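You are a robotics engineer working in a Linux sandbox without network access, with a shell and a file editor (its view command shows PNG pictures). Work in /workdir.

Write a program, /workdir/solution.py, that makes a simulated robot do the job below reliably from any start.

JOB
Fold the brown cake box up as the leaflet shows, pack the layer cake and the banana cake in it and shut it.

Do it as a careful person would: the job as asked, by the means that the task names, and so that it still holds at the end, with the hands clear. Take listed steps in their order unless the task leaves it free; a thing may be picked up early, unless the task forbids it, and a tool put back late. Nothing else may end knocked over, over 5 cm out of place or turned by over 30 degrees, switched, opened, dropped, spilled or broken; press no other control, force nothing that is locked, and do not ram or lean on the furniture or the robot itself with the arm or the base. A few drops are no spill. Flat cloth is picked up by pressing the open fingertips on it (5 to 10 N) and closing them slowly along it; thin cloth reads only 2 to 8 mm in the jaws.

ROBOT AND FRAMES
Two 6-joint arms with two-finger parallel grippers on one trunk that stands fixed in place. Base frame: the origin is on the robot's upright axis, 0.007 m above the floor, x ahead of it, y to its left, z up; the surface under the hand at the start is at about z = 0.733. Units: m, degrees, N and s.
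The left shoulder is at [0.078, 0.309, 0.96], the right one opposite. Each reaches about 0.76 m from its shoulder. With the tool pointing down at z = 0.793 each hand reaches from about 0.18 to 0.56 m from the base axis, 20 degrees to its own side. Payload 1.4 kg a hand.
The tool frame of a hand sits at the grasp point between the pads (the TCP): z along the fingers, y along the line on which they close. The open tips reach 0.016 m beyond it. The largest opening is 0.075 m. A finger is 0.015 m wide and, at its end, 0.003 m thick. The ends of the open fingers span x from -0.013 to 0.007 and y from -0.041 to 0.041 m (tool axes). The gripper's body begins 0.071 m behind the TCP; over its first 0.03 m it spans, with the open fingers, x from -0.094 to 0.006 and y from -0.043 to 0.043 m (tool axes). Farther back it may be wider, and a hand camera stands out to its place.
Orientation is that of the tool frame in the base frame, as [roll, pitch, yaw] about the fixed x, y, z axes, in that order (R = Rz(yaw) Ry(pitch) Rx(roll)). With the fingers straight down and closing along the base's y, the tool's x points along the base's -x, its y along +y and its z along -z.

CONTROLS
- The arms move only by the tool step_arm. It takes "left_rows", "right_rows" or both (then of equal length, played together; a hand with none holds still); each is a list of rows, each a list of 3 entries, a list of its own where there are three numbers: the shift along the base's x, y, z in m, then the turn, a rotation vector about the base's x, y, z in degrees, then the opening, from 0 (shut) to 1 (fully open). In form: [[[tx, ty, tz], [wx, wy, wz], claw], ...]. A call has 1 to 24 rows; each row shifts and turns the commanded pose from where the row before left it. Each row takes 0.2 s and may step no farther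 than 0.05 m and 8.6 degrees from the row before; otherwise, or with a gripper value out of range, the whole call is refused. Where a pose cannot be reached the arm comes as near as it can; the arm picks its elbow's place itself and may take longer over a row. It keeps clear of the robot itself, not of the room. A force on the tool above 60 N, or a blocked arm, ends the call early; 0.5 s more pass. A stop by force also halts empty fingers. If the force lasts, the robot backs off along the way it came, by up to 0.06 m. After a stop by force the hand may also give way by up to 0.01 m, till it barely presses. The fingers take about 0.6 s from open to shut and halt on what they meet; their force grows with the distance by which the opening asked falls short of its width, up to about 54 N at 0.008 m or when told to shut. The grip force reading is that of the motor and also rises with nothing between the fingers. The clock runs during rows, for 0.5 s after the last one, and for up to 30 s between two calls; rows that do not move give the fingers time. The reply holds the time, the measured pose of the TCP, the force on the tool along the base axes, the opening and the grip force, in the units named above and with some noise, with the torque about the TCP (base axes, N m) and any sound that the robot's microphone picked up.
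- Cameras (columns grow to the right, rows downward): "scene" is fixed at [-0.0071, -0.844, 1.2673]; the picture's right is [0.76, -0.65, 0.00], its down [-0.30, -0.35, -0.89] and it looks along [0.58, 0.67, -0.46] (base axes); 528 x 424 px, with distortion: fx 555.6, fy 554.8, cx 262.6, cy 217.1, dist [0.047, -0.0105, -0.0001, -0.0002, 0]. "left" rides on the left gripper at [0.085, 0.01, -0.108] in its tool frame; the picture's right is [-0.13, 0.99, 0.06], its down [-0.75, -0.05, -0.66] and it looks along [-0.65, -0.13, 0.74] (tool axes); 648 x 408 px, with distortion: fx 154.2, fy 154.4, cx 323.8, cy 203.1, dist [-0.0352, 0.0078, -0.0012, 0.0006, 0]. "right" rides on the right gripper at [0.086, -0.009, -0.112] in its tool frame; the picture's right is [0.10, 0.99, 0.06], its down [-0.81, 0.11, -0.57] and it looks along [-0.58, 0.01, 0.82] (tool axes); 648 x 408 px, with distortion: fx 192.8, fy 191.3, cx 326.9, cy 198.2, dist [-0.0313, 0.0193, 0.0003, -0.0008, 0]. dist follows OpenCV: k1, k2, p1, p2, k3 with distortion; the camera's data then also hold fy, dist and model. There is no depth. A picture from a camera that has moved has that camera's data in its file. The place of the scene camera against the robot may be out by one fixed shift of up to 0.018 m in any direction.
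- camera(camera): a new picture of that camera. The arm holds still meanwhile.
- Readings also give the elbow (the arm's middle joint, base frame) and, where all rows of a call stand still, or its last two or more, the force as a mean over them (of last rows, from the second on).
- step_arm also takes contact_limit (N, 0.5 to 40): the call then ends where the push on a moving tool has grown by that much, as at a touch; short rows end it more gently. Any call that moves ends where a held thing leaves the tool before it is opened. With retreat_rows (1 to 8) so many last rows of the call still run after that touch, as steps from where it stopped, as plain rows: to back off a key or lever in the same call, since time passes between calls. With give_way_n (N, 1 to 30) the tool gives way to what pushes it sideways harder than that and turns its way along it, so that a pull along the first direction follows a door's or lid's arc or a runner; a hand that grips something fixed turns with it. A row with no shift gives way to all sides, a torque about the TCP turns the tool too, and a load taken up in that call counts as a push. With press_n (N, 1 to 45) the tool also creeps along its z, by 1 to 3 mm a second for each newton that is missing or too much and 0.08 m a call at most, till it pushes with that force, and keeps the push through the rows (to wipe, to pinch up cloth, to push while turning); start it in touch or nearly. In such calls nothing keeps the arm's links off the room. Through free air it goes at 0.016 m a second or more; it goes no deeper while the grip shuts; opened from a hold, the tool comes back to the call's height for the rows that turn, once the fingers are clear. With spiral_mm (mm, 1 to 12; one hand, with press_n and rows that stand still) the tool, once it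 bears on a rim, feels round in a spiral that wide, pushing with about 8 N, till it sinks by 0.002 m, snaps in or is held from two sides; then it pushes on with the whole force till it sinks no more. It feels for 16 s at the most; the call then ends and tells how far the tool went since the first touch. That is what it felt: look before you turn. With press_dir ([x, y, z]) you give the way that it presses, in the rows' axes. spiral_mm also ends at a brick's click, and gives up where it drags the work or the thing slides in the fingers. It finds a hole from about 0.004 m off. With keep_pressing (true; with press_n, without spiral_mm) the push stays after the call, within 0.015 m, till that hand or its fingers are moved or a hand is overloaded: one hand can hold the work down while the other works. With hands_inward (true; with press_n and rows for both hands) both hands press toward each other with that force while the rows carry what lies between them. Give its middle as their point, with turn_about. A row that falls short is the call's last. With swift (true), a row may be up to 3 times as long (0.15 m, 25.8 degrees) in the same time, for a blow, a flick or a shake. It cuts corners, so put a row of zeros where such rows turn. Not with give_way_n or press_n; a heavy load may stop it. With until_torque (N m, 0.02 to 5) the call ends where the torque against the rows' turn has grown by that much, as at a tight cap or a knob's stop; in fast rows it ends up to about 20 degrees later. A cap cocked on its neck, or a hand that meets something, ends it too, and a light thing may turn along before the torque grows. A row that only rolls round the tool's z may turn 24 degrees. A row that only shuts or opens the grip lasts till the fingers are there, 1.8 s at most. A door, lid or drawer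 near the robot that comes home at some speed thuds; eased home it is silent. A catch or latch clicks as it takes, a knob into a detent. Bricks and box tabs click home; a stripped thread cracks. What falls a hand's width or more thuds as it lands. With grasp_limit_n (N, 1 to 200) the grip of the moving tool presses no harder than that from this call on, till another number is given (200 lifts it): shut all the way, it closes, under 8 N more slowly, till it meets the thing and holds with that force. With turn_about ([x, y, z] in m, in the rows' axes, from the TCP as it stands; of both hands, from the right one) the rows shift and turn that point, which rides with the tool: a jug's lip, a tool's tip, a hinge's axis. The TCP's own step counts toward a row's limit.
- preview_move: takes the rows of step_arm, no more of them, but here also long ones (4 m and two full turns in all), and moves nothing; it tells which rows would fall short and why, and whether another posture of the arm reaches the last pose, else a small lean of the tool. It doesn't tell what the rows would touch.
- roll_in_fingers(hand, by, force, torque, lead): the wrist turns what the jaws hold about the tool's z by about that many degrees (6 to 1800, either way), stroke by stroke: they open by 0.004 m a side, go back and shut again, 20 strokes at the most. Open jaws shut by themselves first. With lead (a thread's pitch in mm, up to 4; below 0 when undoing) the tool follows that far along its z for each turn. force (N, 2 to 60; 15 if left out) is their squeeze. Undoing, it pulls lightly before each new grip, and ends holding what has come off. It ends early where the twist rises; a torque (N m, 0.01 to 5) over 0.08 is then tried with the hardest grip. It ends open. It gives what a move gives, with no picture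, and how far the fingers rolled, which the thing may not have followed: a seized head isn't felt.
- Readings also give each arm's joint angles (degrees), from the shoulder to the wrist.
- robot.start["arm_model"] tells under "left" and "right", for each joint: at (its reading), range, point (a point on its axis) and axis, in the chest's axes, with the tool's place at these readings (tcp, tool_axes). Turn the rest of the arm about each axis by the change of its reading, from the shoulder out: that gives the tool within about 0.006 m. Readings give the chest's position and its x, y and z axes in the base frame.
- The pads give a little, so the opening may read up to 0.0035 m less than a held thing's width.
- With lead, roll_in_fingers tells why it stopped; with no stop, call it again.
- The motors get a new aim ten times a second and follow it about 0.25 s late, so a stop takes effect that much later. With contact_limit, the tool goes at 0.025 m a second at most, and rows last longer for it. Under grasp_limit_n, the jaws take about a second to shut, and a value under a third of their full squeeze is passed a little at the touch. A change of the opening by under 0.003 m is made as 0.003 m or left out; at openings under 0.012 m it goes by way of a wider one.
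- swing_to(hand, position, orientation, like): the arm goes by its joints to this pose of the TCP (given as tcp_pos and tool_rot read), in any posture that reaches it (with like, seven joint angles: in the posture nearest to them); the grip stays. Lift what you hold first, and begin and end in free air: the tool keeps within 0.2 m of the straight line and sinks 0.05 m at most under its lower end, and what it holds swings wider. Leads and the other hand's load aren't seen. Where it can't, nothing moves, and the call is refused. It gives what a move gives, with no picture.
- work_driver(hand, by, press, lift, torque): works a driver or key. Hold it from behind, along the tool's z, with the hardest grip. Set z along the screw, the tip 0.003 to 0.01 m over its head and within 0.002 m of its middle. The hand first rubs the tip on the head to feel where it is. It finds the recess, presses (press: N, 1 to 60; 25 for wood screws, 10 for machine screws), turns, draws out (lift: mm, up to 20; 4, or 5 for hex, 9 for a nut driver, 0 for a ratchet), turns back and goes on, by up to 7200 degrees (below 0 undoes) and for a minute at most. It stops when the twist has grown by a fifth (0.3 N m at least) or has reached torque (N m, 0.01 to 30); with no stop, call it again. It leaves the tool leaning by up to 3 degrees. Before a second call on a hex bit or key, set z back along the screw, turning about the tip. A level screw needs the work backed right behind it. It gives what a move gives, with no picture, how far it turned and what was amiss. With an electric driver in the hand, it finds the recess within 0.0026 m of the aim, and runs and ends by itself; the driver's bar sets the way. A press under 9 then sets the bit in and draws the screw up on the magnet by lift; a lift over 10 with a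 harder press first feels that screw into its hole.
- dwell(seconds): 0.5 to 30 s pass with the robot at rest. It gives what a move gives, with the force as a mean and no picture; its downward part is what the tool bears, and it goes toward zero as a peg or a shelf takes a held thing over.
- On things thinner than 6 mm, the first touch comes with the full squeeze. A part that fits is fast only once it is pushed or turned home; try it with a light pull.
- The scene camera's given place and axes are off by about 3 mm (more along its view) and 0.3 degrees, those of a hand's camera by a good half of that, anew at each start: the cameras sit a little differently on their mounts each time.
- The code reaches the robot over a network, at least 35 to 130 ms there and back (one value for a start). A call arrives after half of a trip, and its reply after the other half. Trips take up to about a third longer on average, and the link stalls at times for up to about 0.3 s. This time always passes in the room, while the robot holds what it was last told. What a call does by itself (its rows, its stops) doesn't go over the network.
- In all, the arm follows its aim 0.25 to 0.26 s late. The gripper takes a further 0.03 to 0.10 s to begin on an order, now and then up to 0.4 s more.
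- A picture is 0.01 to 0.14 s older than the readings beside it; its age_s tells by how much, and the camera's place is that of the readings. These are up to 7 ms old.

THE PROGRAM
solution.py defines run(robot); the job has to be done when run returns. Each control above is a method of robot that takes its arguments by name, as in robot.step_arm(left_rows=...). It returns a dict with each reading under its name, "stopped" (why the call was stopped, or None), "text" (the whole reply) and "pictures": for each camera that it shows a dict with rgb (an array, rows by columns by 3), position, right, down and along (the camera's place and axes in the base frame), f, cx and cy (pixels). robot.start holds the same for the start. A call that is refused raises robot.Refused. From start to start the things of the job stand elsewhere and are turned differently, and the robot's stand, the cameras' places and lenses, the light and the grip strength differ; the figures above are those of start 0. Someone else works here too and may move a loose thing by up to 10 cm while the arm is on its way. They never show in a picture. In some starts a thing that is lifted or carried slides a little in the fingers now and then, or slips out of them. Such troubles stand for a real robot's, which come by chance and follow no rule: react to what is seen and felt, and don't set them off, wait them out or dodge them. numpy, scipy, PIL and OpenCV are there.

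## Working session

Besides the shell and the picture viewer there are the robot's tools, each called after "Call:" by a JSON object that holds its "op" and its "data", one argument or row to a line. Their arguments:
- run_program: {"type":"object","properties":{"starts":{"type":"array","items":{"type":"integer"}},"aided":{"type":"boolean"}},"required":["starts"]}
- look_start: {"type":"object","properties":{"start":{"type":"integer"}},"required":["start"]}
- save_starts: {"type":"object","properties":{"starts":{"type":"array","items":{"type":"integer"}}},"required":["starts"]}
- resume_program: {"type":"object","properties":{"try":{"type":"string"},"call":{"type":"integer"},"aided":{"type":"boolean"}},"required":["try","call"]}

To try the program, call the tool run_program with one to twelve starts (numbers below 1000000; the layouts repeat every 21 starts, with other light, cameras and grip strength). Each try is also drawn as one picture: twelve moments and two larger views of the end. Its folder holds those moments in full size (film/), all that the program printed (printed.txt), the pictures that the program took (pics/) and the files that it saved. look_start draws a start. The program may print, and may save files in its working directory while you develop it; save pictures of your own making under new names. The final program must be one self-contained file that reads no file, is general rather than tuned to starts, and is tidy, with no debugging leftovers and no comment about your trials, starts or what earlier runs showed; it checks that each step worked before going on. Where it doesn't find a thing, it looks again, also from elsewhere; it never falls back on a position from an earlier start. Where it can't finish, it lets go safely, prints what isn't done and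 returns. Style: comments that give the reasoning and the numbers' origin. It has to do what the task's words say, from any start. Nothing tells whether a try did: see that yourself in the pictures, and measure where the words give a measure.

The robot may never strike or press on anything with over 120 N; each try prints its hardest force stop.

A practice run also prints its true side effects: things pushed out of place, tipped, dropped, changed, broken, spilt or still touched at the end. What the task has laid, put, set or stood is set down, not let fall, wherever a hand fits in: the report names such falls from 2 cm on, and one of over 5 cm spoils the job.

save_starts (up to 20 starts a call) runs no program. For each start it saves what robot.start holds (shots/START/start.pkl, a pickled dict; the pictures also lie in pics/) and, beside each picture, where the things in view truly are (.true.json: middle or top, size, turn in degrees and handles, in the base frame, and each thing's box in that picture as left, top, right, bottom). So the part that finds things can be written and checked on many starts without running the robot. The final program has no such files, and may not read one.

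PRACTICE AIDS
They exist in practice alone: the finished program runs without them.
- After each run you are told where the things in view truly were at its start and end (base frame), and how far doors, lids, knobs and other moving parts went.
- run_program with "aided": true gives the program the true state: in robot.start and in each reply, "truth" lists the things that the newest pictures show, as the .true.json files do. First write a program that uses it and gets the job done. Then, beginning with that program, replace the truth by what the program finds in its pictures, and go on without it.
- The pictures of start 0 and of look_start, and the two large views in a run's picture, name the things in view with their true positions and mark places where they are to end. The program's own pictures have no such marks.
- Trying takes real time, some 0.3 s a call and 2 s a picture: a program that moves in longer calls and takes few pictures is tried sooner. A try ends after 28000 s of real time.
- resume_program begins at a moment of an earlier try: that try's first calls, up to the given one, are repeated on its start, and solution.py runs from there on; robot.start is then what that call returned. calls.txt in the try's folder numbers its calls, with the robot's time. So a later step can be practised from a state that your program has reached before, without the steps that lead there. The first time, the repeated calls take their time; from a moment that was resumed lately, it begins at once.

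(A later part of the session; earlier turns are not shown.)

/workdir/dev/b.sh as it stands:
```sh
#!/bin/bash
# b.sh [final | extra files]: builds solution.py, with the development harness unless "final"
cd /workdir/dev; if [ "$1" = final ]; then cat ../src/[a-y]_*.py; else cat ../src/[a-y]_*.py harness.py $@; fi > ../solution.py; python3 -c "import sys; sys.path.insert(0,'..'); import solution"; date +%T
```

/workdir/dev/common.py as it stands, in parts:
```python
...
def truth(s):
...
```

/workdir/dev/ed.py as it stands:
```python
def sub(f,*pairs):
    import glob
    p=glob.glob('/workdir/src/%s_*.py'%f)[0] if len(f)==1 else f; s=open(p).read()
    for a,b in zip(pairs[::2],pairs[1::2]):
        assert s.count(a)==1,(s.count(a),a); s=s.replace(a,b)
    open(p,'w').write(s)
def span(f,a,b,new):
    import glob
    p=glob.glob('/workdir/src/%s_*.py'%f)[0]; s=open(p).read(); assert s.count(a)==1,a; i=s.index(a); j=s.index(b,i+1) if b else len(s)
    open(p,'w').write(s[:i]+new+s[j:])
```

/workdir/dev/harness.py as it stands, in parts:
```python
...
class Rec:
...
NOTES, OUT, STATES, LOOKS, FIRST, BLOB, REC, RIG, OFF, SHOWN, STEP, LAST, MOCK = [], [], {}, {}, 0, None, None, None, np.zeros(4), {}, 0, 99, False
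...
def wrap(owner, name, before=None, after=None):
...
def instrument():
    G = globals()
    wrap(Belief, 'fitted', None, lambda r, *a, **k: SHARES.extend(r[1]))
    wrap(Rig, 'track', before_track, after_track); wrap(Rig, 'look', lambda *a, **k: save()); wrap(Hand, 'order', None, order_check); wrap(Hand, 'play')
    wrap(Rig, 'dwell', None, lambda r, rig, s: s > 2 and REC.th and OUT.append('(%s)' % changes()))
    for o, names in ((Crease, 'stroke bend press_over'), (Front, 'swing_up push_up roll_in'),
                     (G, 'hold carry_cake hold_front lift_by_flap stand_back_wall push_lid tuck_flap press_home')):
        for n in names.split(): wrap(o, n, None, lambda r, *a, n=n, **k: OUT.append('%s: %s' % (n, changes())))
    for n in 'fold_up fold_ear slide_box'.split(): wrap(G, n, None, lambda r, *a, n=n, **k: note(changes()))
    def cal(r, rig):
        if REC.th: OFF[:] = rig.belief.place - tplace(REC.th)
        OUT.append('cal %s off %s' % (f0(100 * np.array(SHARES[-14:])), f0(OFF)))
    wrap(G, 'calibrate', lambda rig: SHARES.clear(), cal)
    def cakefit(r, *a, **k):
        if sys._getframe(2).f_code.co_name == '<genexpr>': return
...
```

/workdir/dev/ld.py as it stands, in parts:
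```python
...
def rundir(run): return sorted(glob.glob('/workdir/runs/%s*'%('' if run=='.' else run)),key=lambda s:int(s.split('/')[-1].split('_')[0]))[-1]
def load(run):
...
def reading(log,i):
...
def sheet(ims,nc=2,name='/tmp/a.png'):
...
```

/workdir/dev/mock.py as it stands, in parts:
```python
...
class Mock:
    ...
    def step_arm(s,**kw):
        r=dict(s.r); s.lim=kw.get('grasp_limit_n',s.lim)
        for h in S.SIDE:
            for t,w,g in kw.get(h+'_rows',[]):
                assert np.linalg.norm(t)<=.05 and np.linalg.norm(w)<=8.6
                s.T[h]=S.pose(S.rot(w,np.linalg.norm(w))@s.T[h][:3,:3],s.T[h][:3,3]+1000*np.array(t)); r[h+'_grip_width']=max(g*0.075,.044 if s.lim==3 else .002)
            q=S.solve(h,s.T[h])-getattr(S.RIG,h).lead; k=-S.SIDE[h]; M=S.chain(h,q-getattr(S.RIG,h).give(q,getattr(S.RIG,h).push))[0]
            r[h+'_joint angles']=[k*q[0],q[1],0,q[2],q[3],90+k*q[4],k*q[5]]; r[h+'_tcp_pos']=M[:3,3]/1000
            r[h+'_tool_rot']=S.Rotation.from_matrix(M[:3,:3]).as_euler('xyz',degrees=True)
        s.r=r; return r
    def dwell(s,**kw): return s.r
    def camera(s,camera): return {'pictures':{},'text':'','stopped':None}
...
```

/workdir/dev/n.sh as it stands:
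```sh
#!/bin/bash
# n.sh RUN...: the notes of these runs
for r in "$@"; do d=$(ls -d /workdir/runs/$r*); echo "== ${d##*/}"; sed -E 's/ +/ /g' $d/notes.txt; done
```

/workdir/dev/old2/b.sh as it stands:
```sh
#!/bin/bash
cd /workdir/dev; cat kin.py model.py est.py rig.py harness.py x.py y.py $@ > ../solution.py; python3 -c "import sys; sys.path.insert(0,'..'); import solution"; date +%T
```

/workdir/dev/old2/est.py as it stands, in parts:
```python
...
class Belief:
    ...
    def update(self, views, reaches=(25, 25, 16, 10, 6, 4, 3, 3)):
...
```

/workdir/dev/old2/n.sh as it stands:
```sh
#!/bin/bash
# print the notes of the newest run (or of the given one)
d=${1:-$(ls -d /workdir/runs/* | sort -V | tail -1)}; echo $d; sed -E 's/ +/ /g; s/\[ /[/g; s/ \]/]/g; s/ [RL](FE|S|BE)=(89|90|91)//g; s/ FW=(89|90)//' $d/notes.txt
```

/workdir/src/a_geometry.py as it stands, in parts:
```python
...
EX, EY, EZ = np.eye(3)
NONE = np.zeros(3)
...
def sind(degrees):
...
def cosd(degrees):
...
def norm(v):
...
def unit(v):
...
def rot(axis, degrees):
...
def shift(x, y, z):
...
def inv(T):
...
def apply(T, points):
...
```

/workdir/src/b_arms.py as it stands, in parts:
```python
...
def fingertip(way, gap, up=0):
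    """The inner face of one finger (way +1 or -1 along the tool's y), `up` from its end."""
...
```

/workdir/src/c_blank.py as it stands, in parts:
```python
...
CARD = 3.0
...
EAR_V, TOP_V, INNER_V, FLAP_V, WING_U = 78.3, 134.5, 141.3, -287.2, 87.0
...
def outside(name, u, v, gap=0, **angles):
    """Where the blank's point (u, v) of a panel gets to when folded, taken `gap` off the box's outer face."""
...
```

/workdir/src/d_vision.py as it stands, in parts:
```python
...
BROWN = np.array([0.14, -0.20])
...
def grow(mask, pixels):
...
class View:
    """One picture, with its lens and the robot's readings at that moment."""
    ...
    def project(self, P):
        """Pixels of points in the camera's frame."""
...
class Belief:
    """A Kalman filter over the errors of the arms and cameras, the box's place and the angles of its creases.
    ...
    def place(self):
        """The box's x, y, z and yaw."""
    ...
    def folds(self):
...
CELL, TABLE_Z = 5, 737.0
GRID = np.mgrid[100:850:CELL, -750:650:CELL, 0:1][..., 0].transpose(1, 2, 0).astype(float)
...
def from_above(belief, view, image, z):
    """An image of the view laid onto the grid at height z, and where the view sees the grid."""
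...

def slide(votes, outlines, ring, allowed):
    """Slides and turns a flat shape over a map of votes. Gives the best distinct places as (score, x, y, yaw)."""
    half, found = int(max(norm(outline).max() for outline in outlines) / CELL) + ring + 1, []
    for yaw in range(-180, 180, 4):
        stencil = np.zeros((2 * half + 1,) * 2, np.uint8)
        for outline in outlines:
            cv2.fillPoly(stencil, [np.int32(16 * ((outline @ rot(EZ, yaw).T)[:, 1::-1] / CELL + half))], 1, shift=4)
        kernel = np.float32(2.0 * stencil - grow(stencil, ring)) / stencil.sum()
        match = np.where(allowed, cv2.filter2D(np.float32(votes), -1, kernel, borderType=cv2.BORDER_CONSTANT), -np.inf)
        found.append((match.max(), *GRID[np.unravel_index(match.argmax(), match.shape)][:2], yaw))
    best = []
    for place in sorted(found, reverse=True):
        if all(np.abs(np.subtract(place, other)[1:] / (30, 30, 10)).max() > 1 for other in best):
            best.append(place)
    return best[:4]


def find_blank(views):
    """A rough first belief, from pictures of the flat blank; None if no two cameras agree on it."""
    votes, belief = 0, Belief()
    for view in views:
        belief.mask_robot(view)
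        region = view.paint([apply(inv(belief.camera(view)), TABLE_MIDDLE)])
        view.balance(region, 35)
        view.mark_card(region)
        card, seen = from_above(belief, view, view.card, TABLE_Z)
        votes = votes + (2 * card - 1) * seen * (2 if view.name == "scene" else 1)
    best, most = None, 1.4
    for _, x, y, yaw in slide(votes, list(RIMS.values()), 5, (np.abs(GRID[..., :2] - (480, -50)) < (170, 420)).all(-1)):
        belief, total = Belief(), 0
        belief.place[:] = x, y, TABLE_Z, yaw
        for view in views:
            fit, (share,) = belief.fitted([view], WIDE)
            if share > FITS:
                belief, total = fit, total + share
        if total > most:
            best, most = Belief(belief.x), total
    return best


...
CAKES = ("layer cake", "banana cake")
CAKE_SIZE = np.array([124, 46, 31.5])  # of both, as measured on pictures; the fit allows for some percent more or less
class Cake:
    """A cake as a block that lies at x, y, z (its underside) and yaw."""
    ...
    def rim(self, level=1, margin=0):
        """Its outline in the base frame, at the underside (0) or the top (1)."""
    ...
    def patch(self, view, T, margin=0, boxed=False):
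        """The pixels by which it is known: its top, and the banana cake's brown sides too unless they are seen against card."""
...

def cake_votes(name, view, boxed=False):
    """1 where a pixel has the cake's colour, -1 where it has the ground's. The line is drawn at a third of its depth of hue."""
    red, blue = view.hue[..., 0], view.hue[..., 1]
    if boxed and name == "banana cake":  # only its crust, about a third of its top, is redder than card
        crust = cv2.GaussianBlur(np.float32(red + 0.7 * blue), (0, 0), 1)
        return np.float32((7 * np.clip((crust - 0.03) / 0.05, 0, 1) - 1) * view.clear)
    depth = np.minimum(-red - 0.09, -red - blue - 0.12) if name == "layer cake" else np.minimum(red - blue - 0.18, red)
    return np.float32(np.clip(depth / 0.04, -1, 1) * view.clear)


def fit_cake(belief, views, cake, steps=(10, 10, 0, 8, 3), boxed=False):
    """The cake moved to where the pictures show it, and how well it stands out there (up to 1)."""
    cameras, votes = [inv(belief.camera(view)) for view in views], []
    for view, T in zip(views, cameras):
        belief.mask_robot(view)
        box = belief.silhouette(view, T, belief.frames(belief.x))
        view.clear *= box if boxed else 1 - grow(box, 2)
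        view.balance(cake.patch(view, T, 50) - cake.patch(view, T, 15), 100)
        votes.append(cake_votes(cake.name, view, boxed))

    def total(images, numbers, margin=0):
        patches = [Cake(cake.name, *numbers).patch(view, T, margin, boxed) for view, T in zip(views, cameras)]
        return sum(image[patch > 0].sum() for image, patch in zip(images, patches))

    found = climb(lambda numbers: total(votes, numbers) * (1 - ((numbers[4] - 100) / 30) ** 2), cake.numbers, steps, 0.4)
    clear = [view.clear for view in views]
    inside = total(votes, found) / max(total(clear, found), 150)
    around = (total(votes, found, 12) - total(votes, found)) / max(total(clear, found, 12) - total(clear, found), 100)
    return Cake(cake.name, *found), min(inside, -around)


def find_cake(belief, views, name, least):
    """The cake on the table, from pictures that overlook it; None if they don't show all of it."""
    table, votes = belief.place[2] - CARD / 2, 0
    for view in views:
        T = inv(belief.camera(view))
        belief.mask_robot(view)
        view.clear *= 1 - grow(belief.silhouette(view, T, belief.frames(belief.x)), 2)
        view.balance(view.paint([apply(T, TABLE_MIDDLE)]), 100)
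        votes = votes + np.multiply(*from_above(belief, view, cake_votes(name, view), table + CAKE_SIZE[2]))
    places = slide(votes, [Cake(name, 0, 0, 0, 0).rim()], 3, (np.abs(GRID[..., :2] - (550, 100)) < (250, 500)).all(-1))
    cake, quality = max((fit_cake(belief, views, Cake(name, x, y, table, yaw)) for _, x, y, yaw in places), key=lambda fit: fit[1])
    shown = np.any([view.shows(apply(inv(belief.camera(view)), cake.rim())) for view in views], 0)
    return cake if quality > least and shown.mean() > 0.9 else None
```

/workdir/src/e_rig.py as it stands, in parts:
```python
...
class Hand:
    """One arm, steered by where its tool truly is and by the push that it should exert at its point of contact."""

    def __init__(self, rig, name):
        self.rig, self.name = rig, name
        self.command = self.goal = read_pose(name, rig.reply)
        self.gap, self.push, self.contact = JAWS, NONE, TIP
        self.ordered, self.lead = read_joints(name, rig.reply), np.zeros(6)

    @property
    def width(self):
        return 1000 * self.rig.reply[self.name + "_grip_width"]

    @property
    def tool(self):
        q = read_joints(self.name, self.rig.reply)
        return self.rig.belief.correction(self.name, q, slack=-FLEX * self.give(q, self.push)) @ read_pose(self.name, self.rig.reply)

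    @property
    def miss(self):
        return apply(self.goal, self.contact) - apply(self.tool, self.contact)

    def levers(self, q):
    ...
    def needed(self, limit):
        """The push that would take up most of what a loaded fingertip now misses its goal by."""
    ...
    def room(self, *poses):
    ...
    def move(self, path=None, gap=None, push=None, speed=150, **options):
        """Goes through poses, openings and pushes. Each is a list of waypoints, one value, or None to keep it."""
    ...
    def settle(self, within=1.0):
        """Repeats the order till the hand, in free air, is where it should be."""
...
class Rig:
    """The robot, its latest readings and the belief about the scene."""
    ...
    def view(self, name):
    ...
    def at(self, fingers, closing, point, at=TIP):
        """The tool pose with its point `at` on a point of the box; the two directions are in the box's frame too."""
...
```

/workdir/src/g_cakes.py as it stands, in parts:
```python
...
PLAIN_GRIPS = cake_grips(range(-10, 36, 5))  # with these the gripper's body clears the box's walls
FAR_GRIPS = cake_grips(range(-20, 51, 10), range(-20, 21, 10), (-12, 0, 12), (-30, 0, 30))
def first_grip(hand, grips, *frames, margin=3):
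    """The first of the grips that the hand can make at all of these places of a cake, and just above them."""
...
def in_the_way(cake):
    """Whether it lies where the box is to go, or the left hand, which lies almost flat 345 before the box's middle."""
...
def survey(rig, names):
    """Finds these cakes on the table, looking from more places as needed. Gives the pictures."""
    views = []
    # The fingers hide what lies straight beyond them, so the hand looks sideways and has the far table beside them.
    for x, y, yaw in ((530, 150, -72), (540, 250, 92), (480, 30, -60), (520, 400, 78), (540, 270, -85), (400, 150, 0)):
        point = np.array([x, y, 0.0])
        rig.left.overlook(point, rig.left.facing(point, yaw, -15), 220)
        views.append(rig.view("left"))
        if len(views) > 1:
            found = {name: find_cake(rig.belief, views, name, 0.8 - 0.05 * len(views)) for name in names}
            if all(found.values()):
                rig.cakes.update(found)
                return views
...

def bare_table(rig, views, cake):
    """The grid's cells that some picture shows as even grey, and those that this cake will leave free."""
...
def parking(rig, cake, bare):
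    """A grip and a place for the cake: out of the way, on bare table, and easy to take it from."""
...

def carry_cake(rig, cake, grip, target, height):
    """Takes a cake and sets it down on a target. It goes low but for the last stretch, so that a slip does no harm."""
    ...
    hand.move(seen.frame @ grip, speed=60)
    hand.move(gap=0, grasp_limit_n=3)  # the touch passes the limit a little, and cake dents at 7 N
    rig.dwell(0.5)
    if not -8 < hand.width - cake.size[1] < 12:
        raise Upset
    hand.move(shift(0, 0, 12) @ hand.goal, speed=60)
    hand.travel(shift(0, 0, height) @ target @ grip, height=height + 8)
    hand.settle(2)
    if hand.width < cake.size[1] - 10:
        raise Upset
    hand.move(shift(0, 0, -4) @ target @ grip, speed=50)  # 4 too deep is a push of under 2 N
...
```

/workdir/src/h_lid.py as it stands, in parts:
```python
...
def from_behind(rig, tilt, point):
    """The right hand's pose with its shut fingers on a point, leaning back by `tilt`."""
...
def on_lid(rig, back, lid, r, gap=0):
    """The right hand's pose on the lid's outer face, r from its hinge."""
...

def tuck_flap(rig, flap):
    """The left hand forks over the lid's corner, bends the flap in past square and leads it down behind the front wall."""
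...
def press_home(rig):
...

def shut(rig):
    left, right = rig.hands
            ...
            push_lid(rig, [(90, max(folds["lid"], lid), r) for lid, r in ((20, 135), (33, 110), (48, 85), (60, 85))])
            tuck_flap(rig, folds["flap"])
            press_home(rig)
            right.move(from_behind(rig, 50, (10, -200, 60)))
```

View /tmp/a.png

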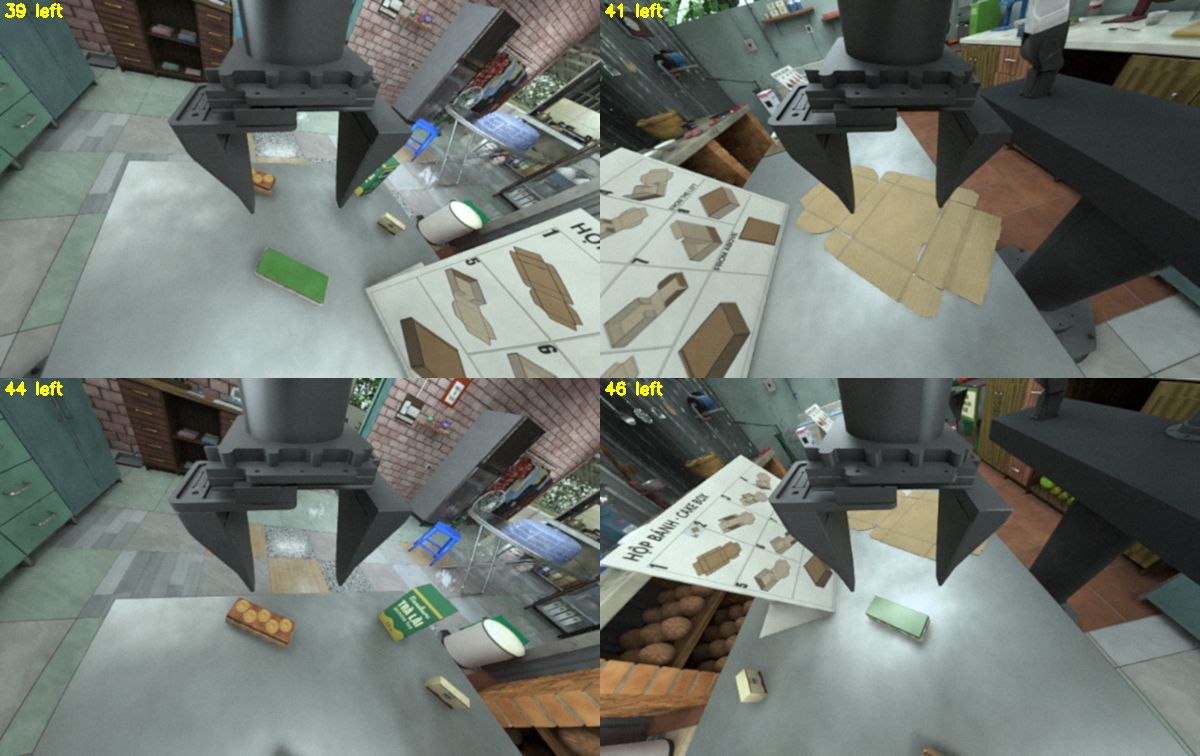

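```bash
cd /workdir/dev; cat ld.py pic.py | head -40; cat t_survey.py
```

```text
import glob,pickle,json,sys,time
for f in sorted(glob.glob('/workdir/src/[a-y]_*.py')): exec(compile(open(f).read(),f,'exec'))
np.set_printoptions(precision=1,suppress=True,linewidth=200)
def rundir(run): return sorted(glob.glob('/workdir/runs/%s*'%('' if run=='.' else run)),key=lambda s:int(s.split('/')[-1].split('_')[0]))[-1]
def load(run):
    log=pickle.load(open(rundir(run)+'/log.pkl','rb'))
    for x in log:
        for p in (x[2].get('pictures',{}).values() if x else []):
            if p['rgb'].ndim<3: p['rgb']=cv2.imdecode(p['rgb'],1)
    return log
def reading(log,i):
    while 'left_tcp_pos' not in log[i][2]: i-=1
    return log[i][2]
def sheet(ims,nc=2,name='/tmp/a.png'):
    H=max(i.shape[0] for i in ims); W=max(i.shape[1] for i in ims); nc=min(nc,len(ims)); out=np.zeros((H*((len(ims)+nc-1)//nc),W*nc,3),np.uint8)
    for k,i in enumerate(ims): out[k//nc*H:k//nc*H+i.shape[0],k%nc*W:k%nc*W+i.shape[1]]=i
    cv2.imwrite(name,out)
from common import truth,start,boxframe
import common
TK = {'near side':'right side','far side':'left side','near front ear':'right front ear','far front ear':'left front ear','near back ear':'right back ear','far back ear':'left back ear',
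      'front':'front wall','top':'wall top','inner':'inner wall','back':'back wall','lid':'lid','near wing':'right lid wing','far wing':'left lid wing','flap':'lid flap'}
def tplace(th):
    b = th['brown cake box']; yaw = (b['yaw'] + 360) % 360 - 180
    pts = [(np.array(th[k]['pivot']) - b['centre'], a) for k, a in (('left side', 0), ('front wall', 90), ('right side', 180), ('back wall', 270)) if k in th]
    d = [((bearing(p[0], p[1]) - a - yaw + 180) % 360 - 180) for p, a in pts]
    return np.r_[np.array(b['centre']) * 1000, yaw + np.clip(np.sum(d) / (len(d) + 1),-.5,.5)]
def overlay(b,v,label=''):
    im=np.clip(v.rgb[...,::-1]*(0.55+0.45*v.clear[...,None]),0,255).astype(np.uint8).copy(); T=inv(b.camera(v)); fr=b.frames(b.x)
    for n in PANELS: cv2.polylines(im,[np.int32(16*v.project(apply(T@fr[n],RIMS[n])))],True,(255,120,0),1,cv2.LINE_AA,4)
    for p in b.outline(v,T,fr)[2]: cv2.circle(im,tuple(np.int32(16*p)),16,(0,255,0),-1,cv2.LINE_AA,4)
    if v.name!='scene': im=im[::-1,::-1].copy()
    cv2.putText(im,label,(4,16),0,0.55,(0,255,255),2); return im
"""pic.py RUN name[:x0,y0,x1,y1] ... : montage of a run's pictures (hand pictures upright) to /tmp/a.png"""
import sys,glob,cv2,numpy as np
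d=sorted(glob.glob('/workdir/runs/%s*'%(sys.argv[1] if sys.argv[1]!='.' else '')),key=lambda s:int(s.split('/')[-1].split('_')[0]))[-1]
ims=[]
from ld import load; log=load(sys.argv[1])
for a in sys.argv[2:]:
    n,*c=a.split(':')
    if n[0]=='f': f='film'; im=cv2.imread(glob.glob(d+'/film/%s_*.png'%n[1:])[0])
from ld import *
def vis(n,T,pts):
    st=start(n); v=View('left',st['pictures']['left'],st); b=Belief(); 
    rel=inv(read_pose('left',st))@v.read
    lumps=[apply(inv(rel),s) for s in hand_shapes(75)]
    h=v.paint([l[l[:,2]>25] for l in lumps],convex=True); h[[0,-1]],h[:,[0,-1]]=1,1; v.clear=np.float32(1-grow(h,3))
    return [v.shows(apply(inv(t@rel),pts)) for t in T], v.lens['f']
def P(x,y,yaw,h=200,pitch=0):
    p=np.array([x,y,737.+h]); T=pose(rot(EZ,bearing(*(p-foot('left'))[:2]))@rot(EY,-pitch)@rot(EZ,yaw)@DOWN,p); print((x,y,yaw),round(room(solve('left',T))),end=' '); return T
pts=np.mgrid[760:320:-30,400:-20:-15,768:769][...,0].transpose(1,2,0).astype(float)
fs=[start(n)['pictures']['left']['f'] for n in range(40)]; print(np.sort(fs).round())
T=[P(*a) for a in eval(sys.argv[1])]; print()
out=[]
for n in (np.argmin(fs),np.argsort(fs)[20],np.argmax(fs)):
    s,f=vis(n,T,pts); out.append([''.join('%x'%sum(int(k[i,j])<<m for m,k in enumerate(s)) for j in range(pts.shape[1])).replace('0','.') for i in range(len(pts))])
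for i,r in enumerate(zip(*out)): print(int(pts[i,0,0]),*r)
```

```bash
cd /workdir/dev; export OMP_NUM_THREADS=1; cat > st.py <<'EOF'
from ld import *
class Stub:
    def __init__(s,r): s.start=r
def rig_at(run,c,L=None):
    L=L or load(run); S,K=pickle.load(open(rundir(run)+'/states.pkl','rb')); st=pickle.loads(S[max(k for k in S if k<=c)])
    rig=Rig(Stub(reading(L,c))); rig.belief=Belief(*K[c]) if c in K else Belief(st['x'],st['cov']); rig.cakes={k:Cake(k,*v) for k,v in st['cakes'].items()}; return rig,L
def view_at(L,c):
    (n,p),=L[c][2]['pictures'].items(); return View(n,p,reading(L,c))
EOF
cat > /tmp/t.py <<'EOF'
from st import *
rig,L=rig_at('047_start6',76); V=[view_at(L,c) for c in range(60,78) if L[c][0]=='camera']; print(len(V))
for n in CAKES: rig.cakes[n]=find_cake(rig.belief,V,n,.5); print(rig.cakes[n].numbers)
c=rig.cakes['banana cake']; h=rig.left; print(in_the_way(c),max(h.room(c.frame@G,shift(0,0,40)@c.frame@G) for G in PLAIN_GRIPS), truth(6)['banana cake']['yaw'])
gs=[G for G in FAR_GRIPS if first_grip(h,[G],c.frame) is not None]; print(len(gs),gs[0]); print(rig.belief.x[:22])
print(parking(rig,c,bare_table(rig,V,c)))
EOF
PYTHONPATH=. python3 /tmp/t.py
```

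```text
Traceback (most recent call last):
  File "/tmp/t.py", line 1, in <module>
    from st import *
  File "/workdir/dev/st.py", line 1, in <module>
    from ld import *
  File "/workdir/dev/ld.py", line 2, in <module>
    for f in sorted(glob.glob('/workdir/src/[a-y]_*.py')): exec(compile(open(f).read(),f,'exec'))
                                                           ~~~~^^^^^^^^^^^^^^^^^^^^^^^^^^^^^^^^^^
  File "/workdir/src/a_geometry.py", line 13, in <module>
    import cv2
ModuleNotFoundError: No module named 'cv2'
```

```bash
cd /workdir/dev; cat > py <<'EOF'
#!/bin/bash
# py FILE: runs a scratch script with the dev helpers on its path
cd /workdir/dev; OMP_NUM_THREADS=1 PYTHONPATH=/workdir/dev:$PYTHONPATH python3 "$@"
EOF
chmod +x py; ./py /tmp/t.py
```

```text
6
[601.9 130.  737.6 160.   96.2]
[815.   67.5 737.6 124.   94. ]
False -1.248801654245418 -24.0Traceback (most recent call last):
  File "/tmp/t.py", line 5, in <module>
    gs=[G for G in FAR_GRIPS if first_grip(h,[G],c.frame) is not None]; print(len(gs),gs[0]); print(rig.belief.x[:22])
                                                                                      ~~^^^
IndexError: list index out of range
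```

```bash
cd /workdir/dev; cat > /tmp/t.py <<'EOF'
from st import *
import ld
rig,L=rig_at('047_start6',76); V=[view_at(L,c) for c in range(60,78) if L[c][0]=='camera']
f=ld.fit_cake; C=[]
def g(*a):
    r=f(*a); print(a[2].numbers,r[0].numbers,round(r[1],2)); C.append(r[0]); return r
ld.fit_cake=g
for n in CAKES: find_cake(rig.belief,V,n,.5)
ims=[]
for v in V:
    im=np.uint8(v.rgb[...,::-1]*(.5+.5*v.clear[...,None])).copy(); T=inv(rig.belief.camera(v))
    for c in C: cv2.polylines(im,[np.int32(v.project(apply(T,c.rim())))],True,(0,0,255) if c.name[0]=='b' else (255,0,0))
    ims.append(cv2.resize(im[::-1,::-1],None,fx=.7,fy=.7,interpolation=cv2.INTER_AREA))
sheet(ims,3)
EOF
./py /tmp/t.py
```

```text
[600.  130.  737.6 156.  100. ] [601.9 130.  737.6 160.   96.2] 0.67
[600.  130.  737.6 -24.  100. ] [601.9 130.  737.6 -20.   96.2] 0.67
[600.  130.  737.6 168.  100. ] [601.9 130.  737.6 160.   96.2] 0.67
[600.  130.  737.6 -12.  100. ] [601.9 130.  737.6 -20.   96.2] 0.67
[795.   70.  737.6 132.  100. ] [815.   67.5 737.6 124.   94. ] 0.57
[795.   70.  737.6 -48.  100. ] [815.   67.5 737.6 -56.   94. ] 0.57
[795.   70.  737.6 120.  100. ] [820.   60.  737.6 124.   95.5] 0.54
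[795.   70.  737.6 -60.  100. ] [820.   60.  737.6 -56.   95.5] 0.54
```

View /tmp/a.png

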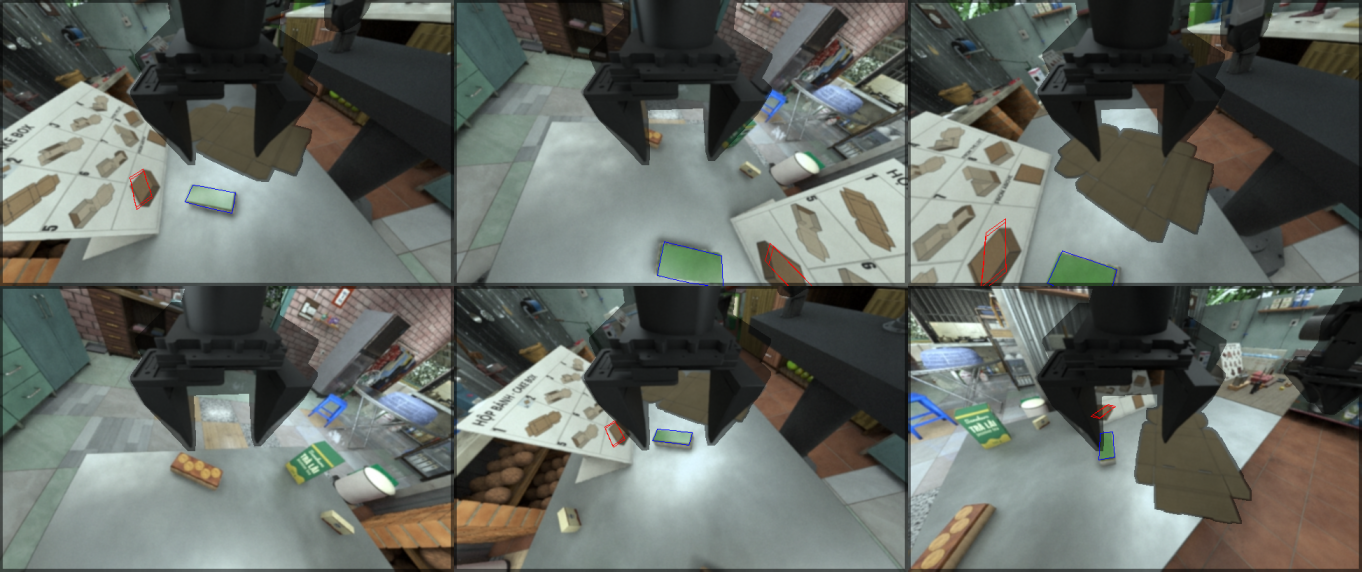

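```bash
cd /workdir/dev; cat > /tmp/e1.py <<'EOF'
from ed import *
span('d', 'def slide(votes', 'def find_blank', '''def slide(votes, outlines, ring, allowed):
    """Slides and turns a flat shape over a map of votes. Gives the four best places, 60 or more apart, as (x, y, yaw)."""
    half, matches = int(max(norm(outline).max() for outline in outlines) / CELL) + ring + 1, []
    yaws = range(-180, 180, 4)
    for yaw in yaws:
        stencil = np.zeros((2 * half + 1,) * 2, np.uint8)
        for outline in outlines:
            cv2.fillPoly(stencil, [np.int32(16 * ((outline @ rot(EZ, yaw).T)[:, 1::-1] / CELL + half))], 1, shift=4)
        kernel = np.float32(2.0 * stencil - grow(stencil, ring)) / stencil.sum()
        matches.append(cv2.filter2D(np.float32(votes), -1, kernel, borderType=cv2.BORDER_CONSTANT))
    for _ in range(4):
        turn, i, j = np.unravel_index(np.where(allowed, matches, -np.inf).argmax(), np.shape(matches))
        allowed = allowed & (norm(GRID - GRID[i, j]) > 60)
        yield *GRID[i, j, :2], yaws[turn]


''')
sub('d', 'for _, x, y, yaw in slide(', 'for x, y, yaw in slide(', 'for _, x, y, yaw in places', 'for x, y, yaw in places',
'''    table, votes = belief.place[2] - CARD / 2, 0
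''', '''    table, votes, voters = belief.place[2] - CARD / 2, 0, 1
''',
'''        votes = votes + np.multiply(*from_above(belief, view, cake_votes(name, view), table + CAKE_SIZE[2]))
    places = slide(votes, [Cake(name, 0, 0, 0, 0).rim()], 3, (np.abs(GRID[..., :2] - (550, 100)) < (250, 500)).all(-1))
''', '''        vote, seen = from_above(belief, view, cake_votes(name, view), table + CAKE_SIZE[2])
        votes, voters = votes + vote * seen, voters + seen
    places = slide(votes / voters, [Cake(name, 0, 0, 0, 0).rim()], 3, (np.abs(GRID[..., :2] - (530, 100)) < (230, 500)).all(-1))
''')
EOF
./py /tmp/e1.py; cat > /tmp/t.py <<'EOF'
from st import *
import ld
f=ld.fit_cake
def g(b,V,c):
    r=f(b,V,c); t=TH[c.name]; ok=norm(r[0].numbers[:2]-1000*np.array(t['centre'][:2]))<20
    if c.name[0]=='b' and (ok or r[1]>.2):
        h=np.vstack([v.hue[(r[0].patch(v,inv(b.camera(v)))>0)&(v.clear>0)] for v in V]); cr=h[:,0]+.7*h[:,1]
        print('OK ' if ok else 'bad',r[0].numbers[:2].round(),'q%.2f'%r[1],(100*np.percentile(cr,[20,50,80,90])).round(),(100*np.percentile(h[:,0]-h[:,1],[20,50,80])).round())
    elif not ok and r[1]>.2: print('badlay',r[0].numbers[:2],r[1])
    elif ok: print('lay q%.2f'%r[1],end=' ')
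    return r
ld.fit_cake=g
for run,c0 in [('047_start%d'%i,35) for i in (0,1,2,3,4,6)]+[('047_start6',62)]:
    L=load(run); K=pickle.load(open(rundir(run)+'/states.pkl','rb'))[1]; ks=[k for k in K if c0<k<c0+15]
    rig,L=rig_at(run,max(ks),L); V=[view_at(L,c) for c in range(c0+1,max(ks)+1) if L[c][0]=='camera']; TH={}
    for x in L[:max(ks)+1]: TH.update({t['name']:t for t in x[2].get('truth',[])})
    for n in CAKES: find_cake(rig.belief,V,n,.5)
EOF
./py /tmp/t.py; cat t_find.py
```

```text
lay q0.85 lay q0.90 lay q0.85 OK  [472. 200.] q0.90 [-8.  7. 22. 25.] [59. 76. 87.]
bad [648. 410.] q0.39 [-2. -0.  1.  2.] [22. 33. 37.]
OK  [472. 200.] q0.89 [-8.  7. 21. 25.] [59. 75. 86.]
lay q0.94 lay q0.67 lay q0.87 bad [ 741. -150.] q0.71 [-4. -2. -0.  1.] [31. 45. 51.]
OK  [526.  99.] q0.91 [-0.  4. 15. 19.] [27. 44. 60.]
OK  [526.  99.] q0.86 [ 0.  5. 16. 19.] [25. 44. 60.]
lay q0.93 lay q0.93 lay q0.94 OK  [484. 170.] q0.89 [-12.   0.  11.  13.] [46. 64. 72.]
bad [525. 214.] q0.37 [-12.   0.   9.  12.] [-0. 62. 71.]
bad [668. 455.] q0.77 [ 9. 10. 10. 11.] [20. 23. 25.]
lay q0.78 lay q0.78 lay q0.73 OK  [525. 338.] q0.86 [-21.  -4.   2.   6.] [40. 77. 87.]
bad [638. 469.] q0.76 [-1. -1.  0.  1.] [33. 42. 44.]
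bad [735. -95.] q0.57 [3. 4. 5. 5.] [26. 38. 41.]
OK  [525. 336.] q0.90 [-21.  -4.   2.   6.] [42. 77. 88.]
lay q0.88 lay q0.84 lay q0.85 OK  [428.  81.] q0.83 [-1.  0. 10. 12.] [32. 47. 63.]
bad [605. 490.] q0.70 [ 7.  9. 10. 11.] [26. 46. 49.]
OK  [428.  81.] q0.83 [-0.  1. 10. 12.] [32. 47. 63.]
bad [806.  30.] q0.58 [-3. -1.  0.  1.] [16. 44. 57.]
lay q0.72 lay q0.75 lay q0.72 OK  [514. 446.] q0.93 [-3.  6. 18. 22.] [40. 67. 73.]
bad [591. 585.] q0.33 [-1. -1.  0.  1.] [-8. 22. 25.]
bad [814.  65.] q0.58 [2. 4. 5. 5.] [19. 39. 44.]
bad [625. 578.] q0.20 [1. 2. 3. 3.] [ 0. 22. 27.]
lay q0.67 lay q0.66 lay q0.69 OK  [512. 448.] q0.95 [ 2.  6. 19. 22.] [43. 53. 68.]
bad [591. 590.] q0.32 [-1. -0.  1.  1.] [-9. 22. 25.]
bad [815.  68.] q0.56 [2. 4. 5. 6.] [18. 39. 44.]
from ld import *
for s in range(40):
    st=start(s); c,R=boxframe(truth(s)); t=np.r_[c*1000,bearing(*R[:2,0])]
    b=find_blank([View(n,st['pictures'][n],st) for n in ('scene','right','left')])
    if b is None or abs(b.place-t).max()>12: print(s,b and b.place-t)
```

```bash
cd /workdir/dev; cat x.py | cut -c1-220; ./n.sh 050_start4 | cut -c1-300 | head -12
```

```text
def quick(rig):
    rig.belief = find_blank([View(name, rig.reply["pictures"][name], rig.reply) for name in ("scene", "right", "left")]); calibrate(rig)
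def experiment(rig):
    survey(rig, CAKES); hand = rig.left; rng = np.random.default_rng(0)
    F = lambda: rig.reply['left_grip_force']; W = lambda: '%.1f/%.1f' % (hand.width, F())
    flip = int(rig.belief.place[0] * 100) % 2
    for name, method in zip(CAKES, 'AB' if flip else 'BA'):
        cake = rig.cakes[name]; G = first_grip(hand, FAR_GRIPS, cake.frame); o = []; fs = []; rig.heard = ''
        hand.travel(shift(0, 0, 36) @ cake.frame @ G, JAWS); hand.settle(2); hand.move(cake.frame @ G, speed=60); g = round(cake.size[1]) + 5
        for k in range(45):
            if method == 'A': hand.move(gap=cake.size[1] + 9 + rng.uniform(0, 6), grasp_limit_n=200); hand.move(gap=0, grasp_limit_n=1)
            else: hand.move(gap=g + 9 + rng.uniform(0, 6), grasp_limit_n=200); hand.move(gap=g)
            if method == 'B' and not o and F() < 1.8: g -= 1; continue
            o.append(W()); fs.append(F())
            if rig.heard: break
        print(method, name[:3], REC.th[name]['size'][1], f0(10 * G[:3, 2]), g, len(o), rig.heard, *o[:6], '..', *o[-6:], np.round(np.percentile(fs, [0, 25, 50, 75, 90, 100]), 1))
        hand.move(gap=65, grasp_limit_n=200)
STEPS[:] = [STEPS[0], ('x', experiment)]
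== 050_start4
[35] cal 100,98,89,89,93,95,86,99,96,90,91,98,99,97 off 2,0,-3,0 box497,-177,749,-6 lay594,111,763,0 ban424,81,763,0 #0 done
[211] {99 heard: crack} LEFT LEFT LEFT LEFT LEFT LEFT LEFT LEFT LEFT LEFT LEFT LEFT #1 done
[214] END cpu 7
```

```bash
cd /workdir/dev; cat > /tmp/e1.py <<'EOF'
from ed import *
sub('d', '''    return Cake(cake.name, *found), min(inside, -around)
''', '''    cake = Cake(cake.name, *found)
    if cake.name == "banana cake" and inside > 0:  # with its slices it is mottled, unlike a drawn box or a brown floor
        tones = np.concatenate([crust(view)[cake.patch(view, T, 0, boxed) * view.clear > 0] for view, T in zip(views, cameras)])
        inside = min(inside, np.ptp(np.percentile(tones, (20, 90))) / 0.11)
    return cake, min(inside, -around)
''', '''def cake_votes(name, view, boxed=False):''', '''def crust(view):
    """How much redder than card each pixel is."""
    return cv2.GaussianBlur(np.float32(view.hue @ (1, -BROWN[0] / BROWN[1])), (0, 0), 1)


def cake_votes(name, view, boxed=False):''', '''        crust = cv2.GaussianBlur(np.float32(red + 0.7 * blue), (0, 0), 1)
        return np.float32((7 * np.clip((crust - 0.03)''', '''        return np.float32((7 * np.clip((crust(view) - 0.03)''')
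sub('e', '''    @property
    def tool(self):''', '''    @property
    def squeeze(self):
        return self.rig.reply[self.name + "_grip_force"]

    @property
    def tool(self):''')
sub('g', '''((530, 150, -72), (540, 250, 92), (480, 30, -60), (520, 400, 78), (540, 270, -85), (400, 150, 0))''',
'''((510, 90, -66), (540, 330, 85), (540, 270, -85), (520, 180, 100), (430, -30, -50), (400, 150, 0))''',
'''def carry_cake(rig''', '''def lift_gently(hand, width):
    """Closes in on a cake till the jaws just feel it, and lifts it a little. It dents at 7 N, or 3 mm too deep."""
    # A force limit is passed at the touch, so the jaws go by width instead. They make no step under 3 mm, hence each
    # finer try starts from a wider opening. Only askew jaws need the limit, to follow the cake as it turns into them.
    askew = abs(hand.goal[2, 1]) > 0.1
    for gap in [0] if askew else np.arange(width + 5, width - 6, -0.5):
        hand.move(gap=max(gap, width) + 7)
        hand.move(gap=gap, grasp_limit_n=1 if askew else 200)
        if askew or hand.squeeze > 1.8:  # empty jaws read up to 0.7 N
            hand.move(shift(0, 0, 12) @ hand.goal, speed=60)
            if abs(hand.width - width - 2) < 10 and (askew or hand.squeeze > 1.5):
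                return
            hand.move(shift(0, 0, -12) @ hand.goal, speed=60)
    raise Upset


def carry_cake(rig''', '''    hand.move(gap=0, grasp_limit_n=3)  # the touch passes the limit a little, and cake dents at 7 N
    rig.dwell(0.5)
    if not -8 < hand.width - cake.size[1] < 12:
        raise Upset
    hand.move(shift(0, 0, 12) @ hand.goal, speed=60)
''', '''    lift_gently(hand, cake.size[1])
''', '''    if hand.width < cake.size[1] - 10:
''', '''    if hand.width < cake.size[1] - 10:
''')
span('h', 'def tuck_flap', 'def shut', '''def tuck_flap(rig, lid, flap):
    """The left hand forks over the lid's corner, bends the flap in past square and leads it down behind the front wall."""
    left, right = rig.hands

    def on_top(lid, gap=0):
        return outside("lid", 10, FLAP_V + 42, gap, back=90, lid=lid)

    def fork(lid, flap):
        a, b = on_top(lid, 4), outside("flap", 10, FLAP_V - 30, back=90, lid=lid, flap=flap)
        return rig.at(np.cross(unit(b - a), EX) + 0.2 * EX, b - a, (a + b) / 2), norm(b - a)

    T, gap = fork(lid - 2, flap)
    left.move(before_front(rig, 140, 50))
    left.move(before_front(rig, 140, 130))
    left.move(T @ shift(0, 0, -25), gap)
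    left.settle(3)
    left.move(T, speed=50)
    # The left hand now pushes the box backward, so the right one leaves the lid and backs the box instead.
    right.move([on_lid(rig, 90, lid, 70, 30), on_lid(rig, 90, lid, -20, 35), from_behind(rig, 50, (10, -110, 40))], push=NONE)
    right.move(from_behind(rig, 50, (10, -84, 40)), speed=50)
    for angle, flap in ((57, 80), (56, 95), (55, 110), (55, 118), (55, 118), (62, 116), (68, 114), (73, 112), (77, 108), (80, 104)):
        T, gap = fork(max(angle, lid - 5), flap)
        right.move(push=right.needed(8))
        left.contact = fingertip(1, gap)
        left.move(T, gap, left.needed(8), speed=50)
    # The lid would spring up again, so the finger on it presses on while the other one lets the flap onto the wall.
    for angle, tilt, gap in ((81, 22, 52), (83, 10, 54), (85, 4, 70), (88, 4, 70), (90, 4, 70), (90, 4, 70), (91, 4, 70)):
        left.contact = fingertip(-1, gap)
        left.move(rig.at((0.25, -sind(tilt), -cosd(tilt)), (0, cosd(tilt), -sind(tilt)), on_top(angle), left.contact), gap, left.needed(6), speed=50)
    rig.dwell(6)
    right.move(push=NONE)
    left.move(shift(0, 0, 90) @ left.goal, push=NONE)


def before_front(rig, v, z):
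    return rig.at((0.2, -1, -0.7), EY, (-10, v, z))


''')
sub('h', '''            tuck_flap(rig, folds["flap"])
            press_home(rig)
''', '''            tuck_flap(rig, max(folds["lid"], 60), folds["flap"])
''')
sub('/workdir/dev/harness.py', " tuck_flap press_home'", " tuck_flap'", "    def cal(r, rig):", "    wrap(G, 'lift_gently', None, lambda r, h, w: OUT.append('grip%s %.1f/%.1f %.1fN' % ('R' * (h.gap == 0), h.width, w, h.squeeze)))\n    def cal(r, rig):")
sub('/workdir/dev/mock.py', ".044 if s.lim==3 else .002)", ".044 if s.lim==1 else .002); r[h+'_grip_force']=2")
EOF
./py /tmp/e1.py; ./b.sh; (for i in 0 1 2 3 4 5 6 7 8 9 10; do ./py mock.py $i | tail -1; done) > /tmp/m1 & (for i in 11 12 13 14 15 16 17 18 19 20; do ./py mock.py $i | tail -1; done; ./py t_find.py) > /tmp/m2; wait; cat /tmp/m1 /tmp/m2
```

```text
14:13:32
0 68 22 2 cpu 4
1 48 19 1 cpu 2
2 67 22 2 cpu 3
3 48 19 1 cpu 2
4 67 22 2 cpu 4
5 67 22 2 cpu 3
6 48 19 1 cpu 2
7 48 19 1 cpu 2
8 48 19 1 cpu 2
9 48 19 1 cpu 3
10 48 19 1 cpu 2
11 569 112 2 cpu 7
12 48 19 1 cpu 2
13 48 19 1 cpu 2
14 48 19 1 cpu 2
15 48 19 1 cpu 2
16 68 22 2 cpu 3
17 48 19 1 cpu 2
18 48 19 1 cpu 2
19 48 19 1 cpu 2
20 48 19 1 cpu 2
27 [-0.6 15.6  0.9 -0.4]
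29 [12.7  5.3  1.3  0.5]
```

```bash
cd /workdir/dev; ./py mock.py 1; cut -c1-600 /tmp/notes.txt
```

```text
[47] <42 lay q100 576,234,748,128,104> EXC TypeError("can't multiply sequence by non-int of type 'numpy.bool'") <lambda>:1762 < carry_cake:1440 < put_aside:1459 < <genexpr>:1472 < make_room:1472 < run:1674
1 48 19 1 cpu 2
[35] cal 100,100,100,100,100,100,100,100,100,100,100,100,100,100 off 0,0,0,0  #0 done
[47] <42 lay q100 576,234,748,128,104> EXC TypeError("can't multiply sequence by non-int of type 'numpy.bool'") <lambda>:1762 < carry_cake:1440 < put_aside:1459 < <genexpr>:1472 < make_room:1472 < run:1674
[47] END  cpu 2
```

```bash
cd /workdir/dev; sed -i "s/'R' \* (h.gap == 0)/'R' * int(h.gap == 0)/" harness.py; ./b.sh; cat > mocks.sh <<'EOF'
#!/bin/bash
cd /workdir/dev; seq 0 20 | xargs -P2 -I{} sh -c './py mock.py {} | grep -v "is folded" | sed "s/ cpu.*//" | tr "\n" " "; echo -n "| "'; echo
EOF
chmod +x mocks.sh; ./mocks.sh
```

```text
14:15:19
1 684 128 4 | 0 686 128 4 | 2 684 128 4 | 3 684 128 4 | 4 684 128 4 | 5 685 128 4 | 6 666 125 3 | 7 684 128 4 | 8 666 125 3 | 9 684 128 4 | 10 685 128 4 | 11 666 125 3 | 12 685 128 4 | 13 684 128 4 | 14 684 128 4 | 15 684 128 4 | 16 685 128 4 | 17 684 128 4 | 18 684 128 4 | 19 685 128 4 | 20 684 128 4 | 
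```

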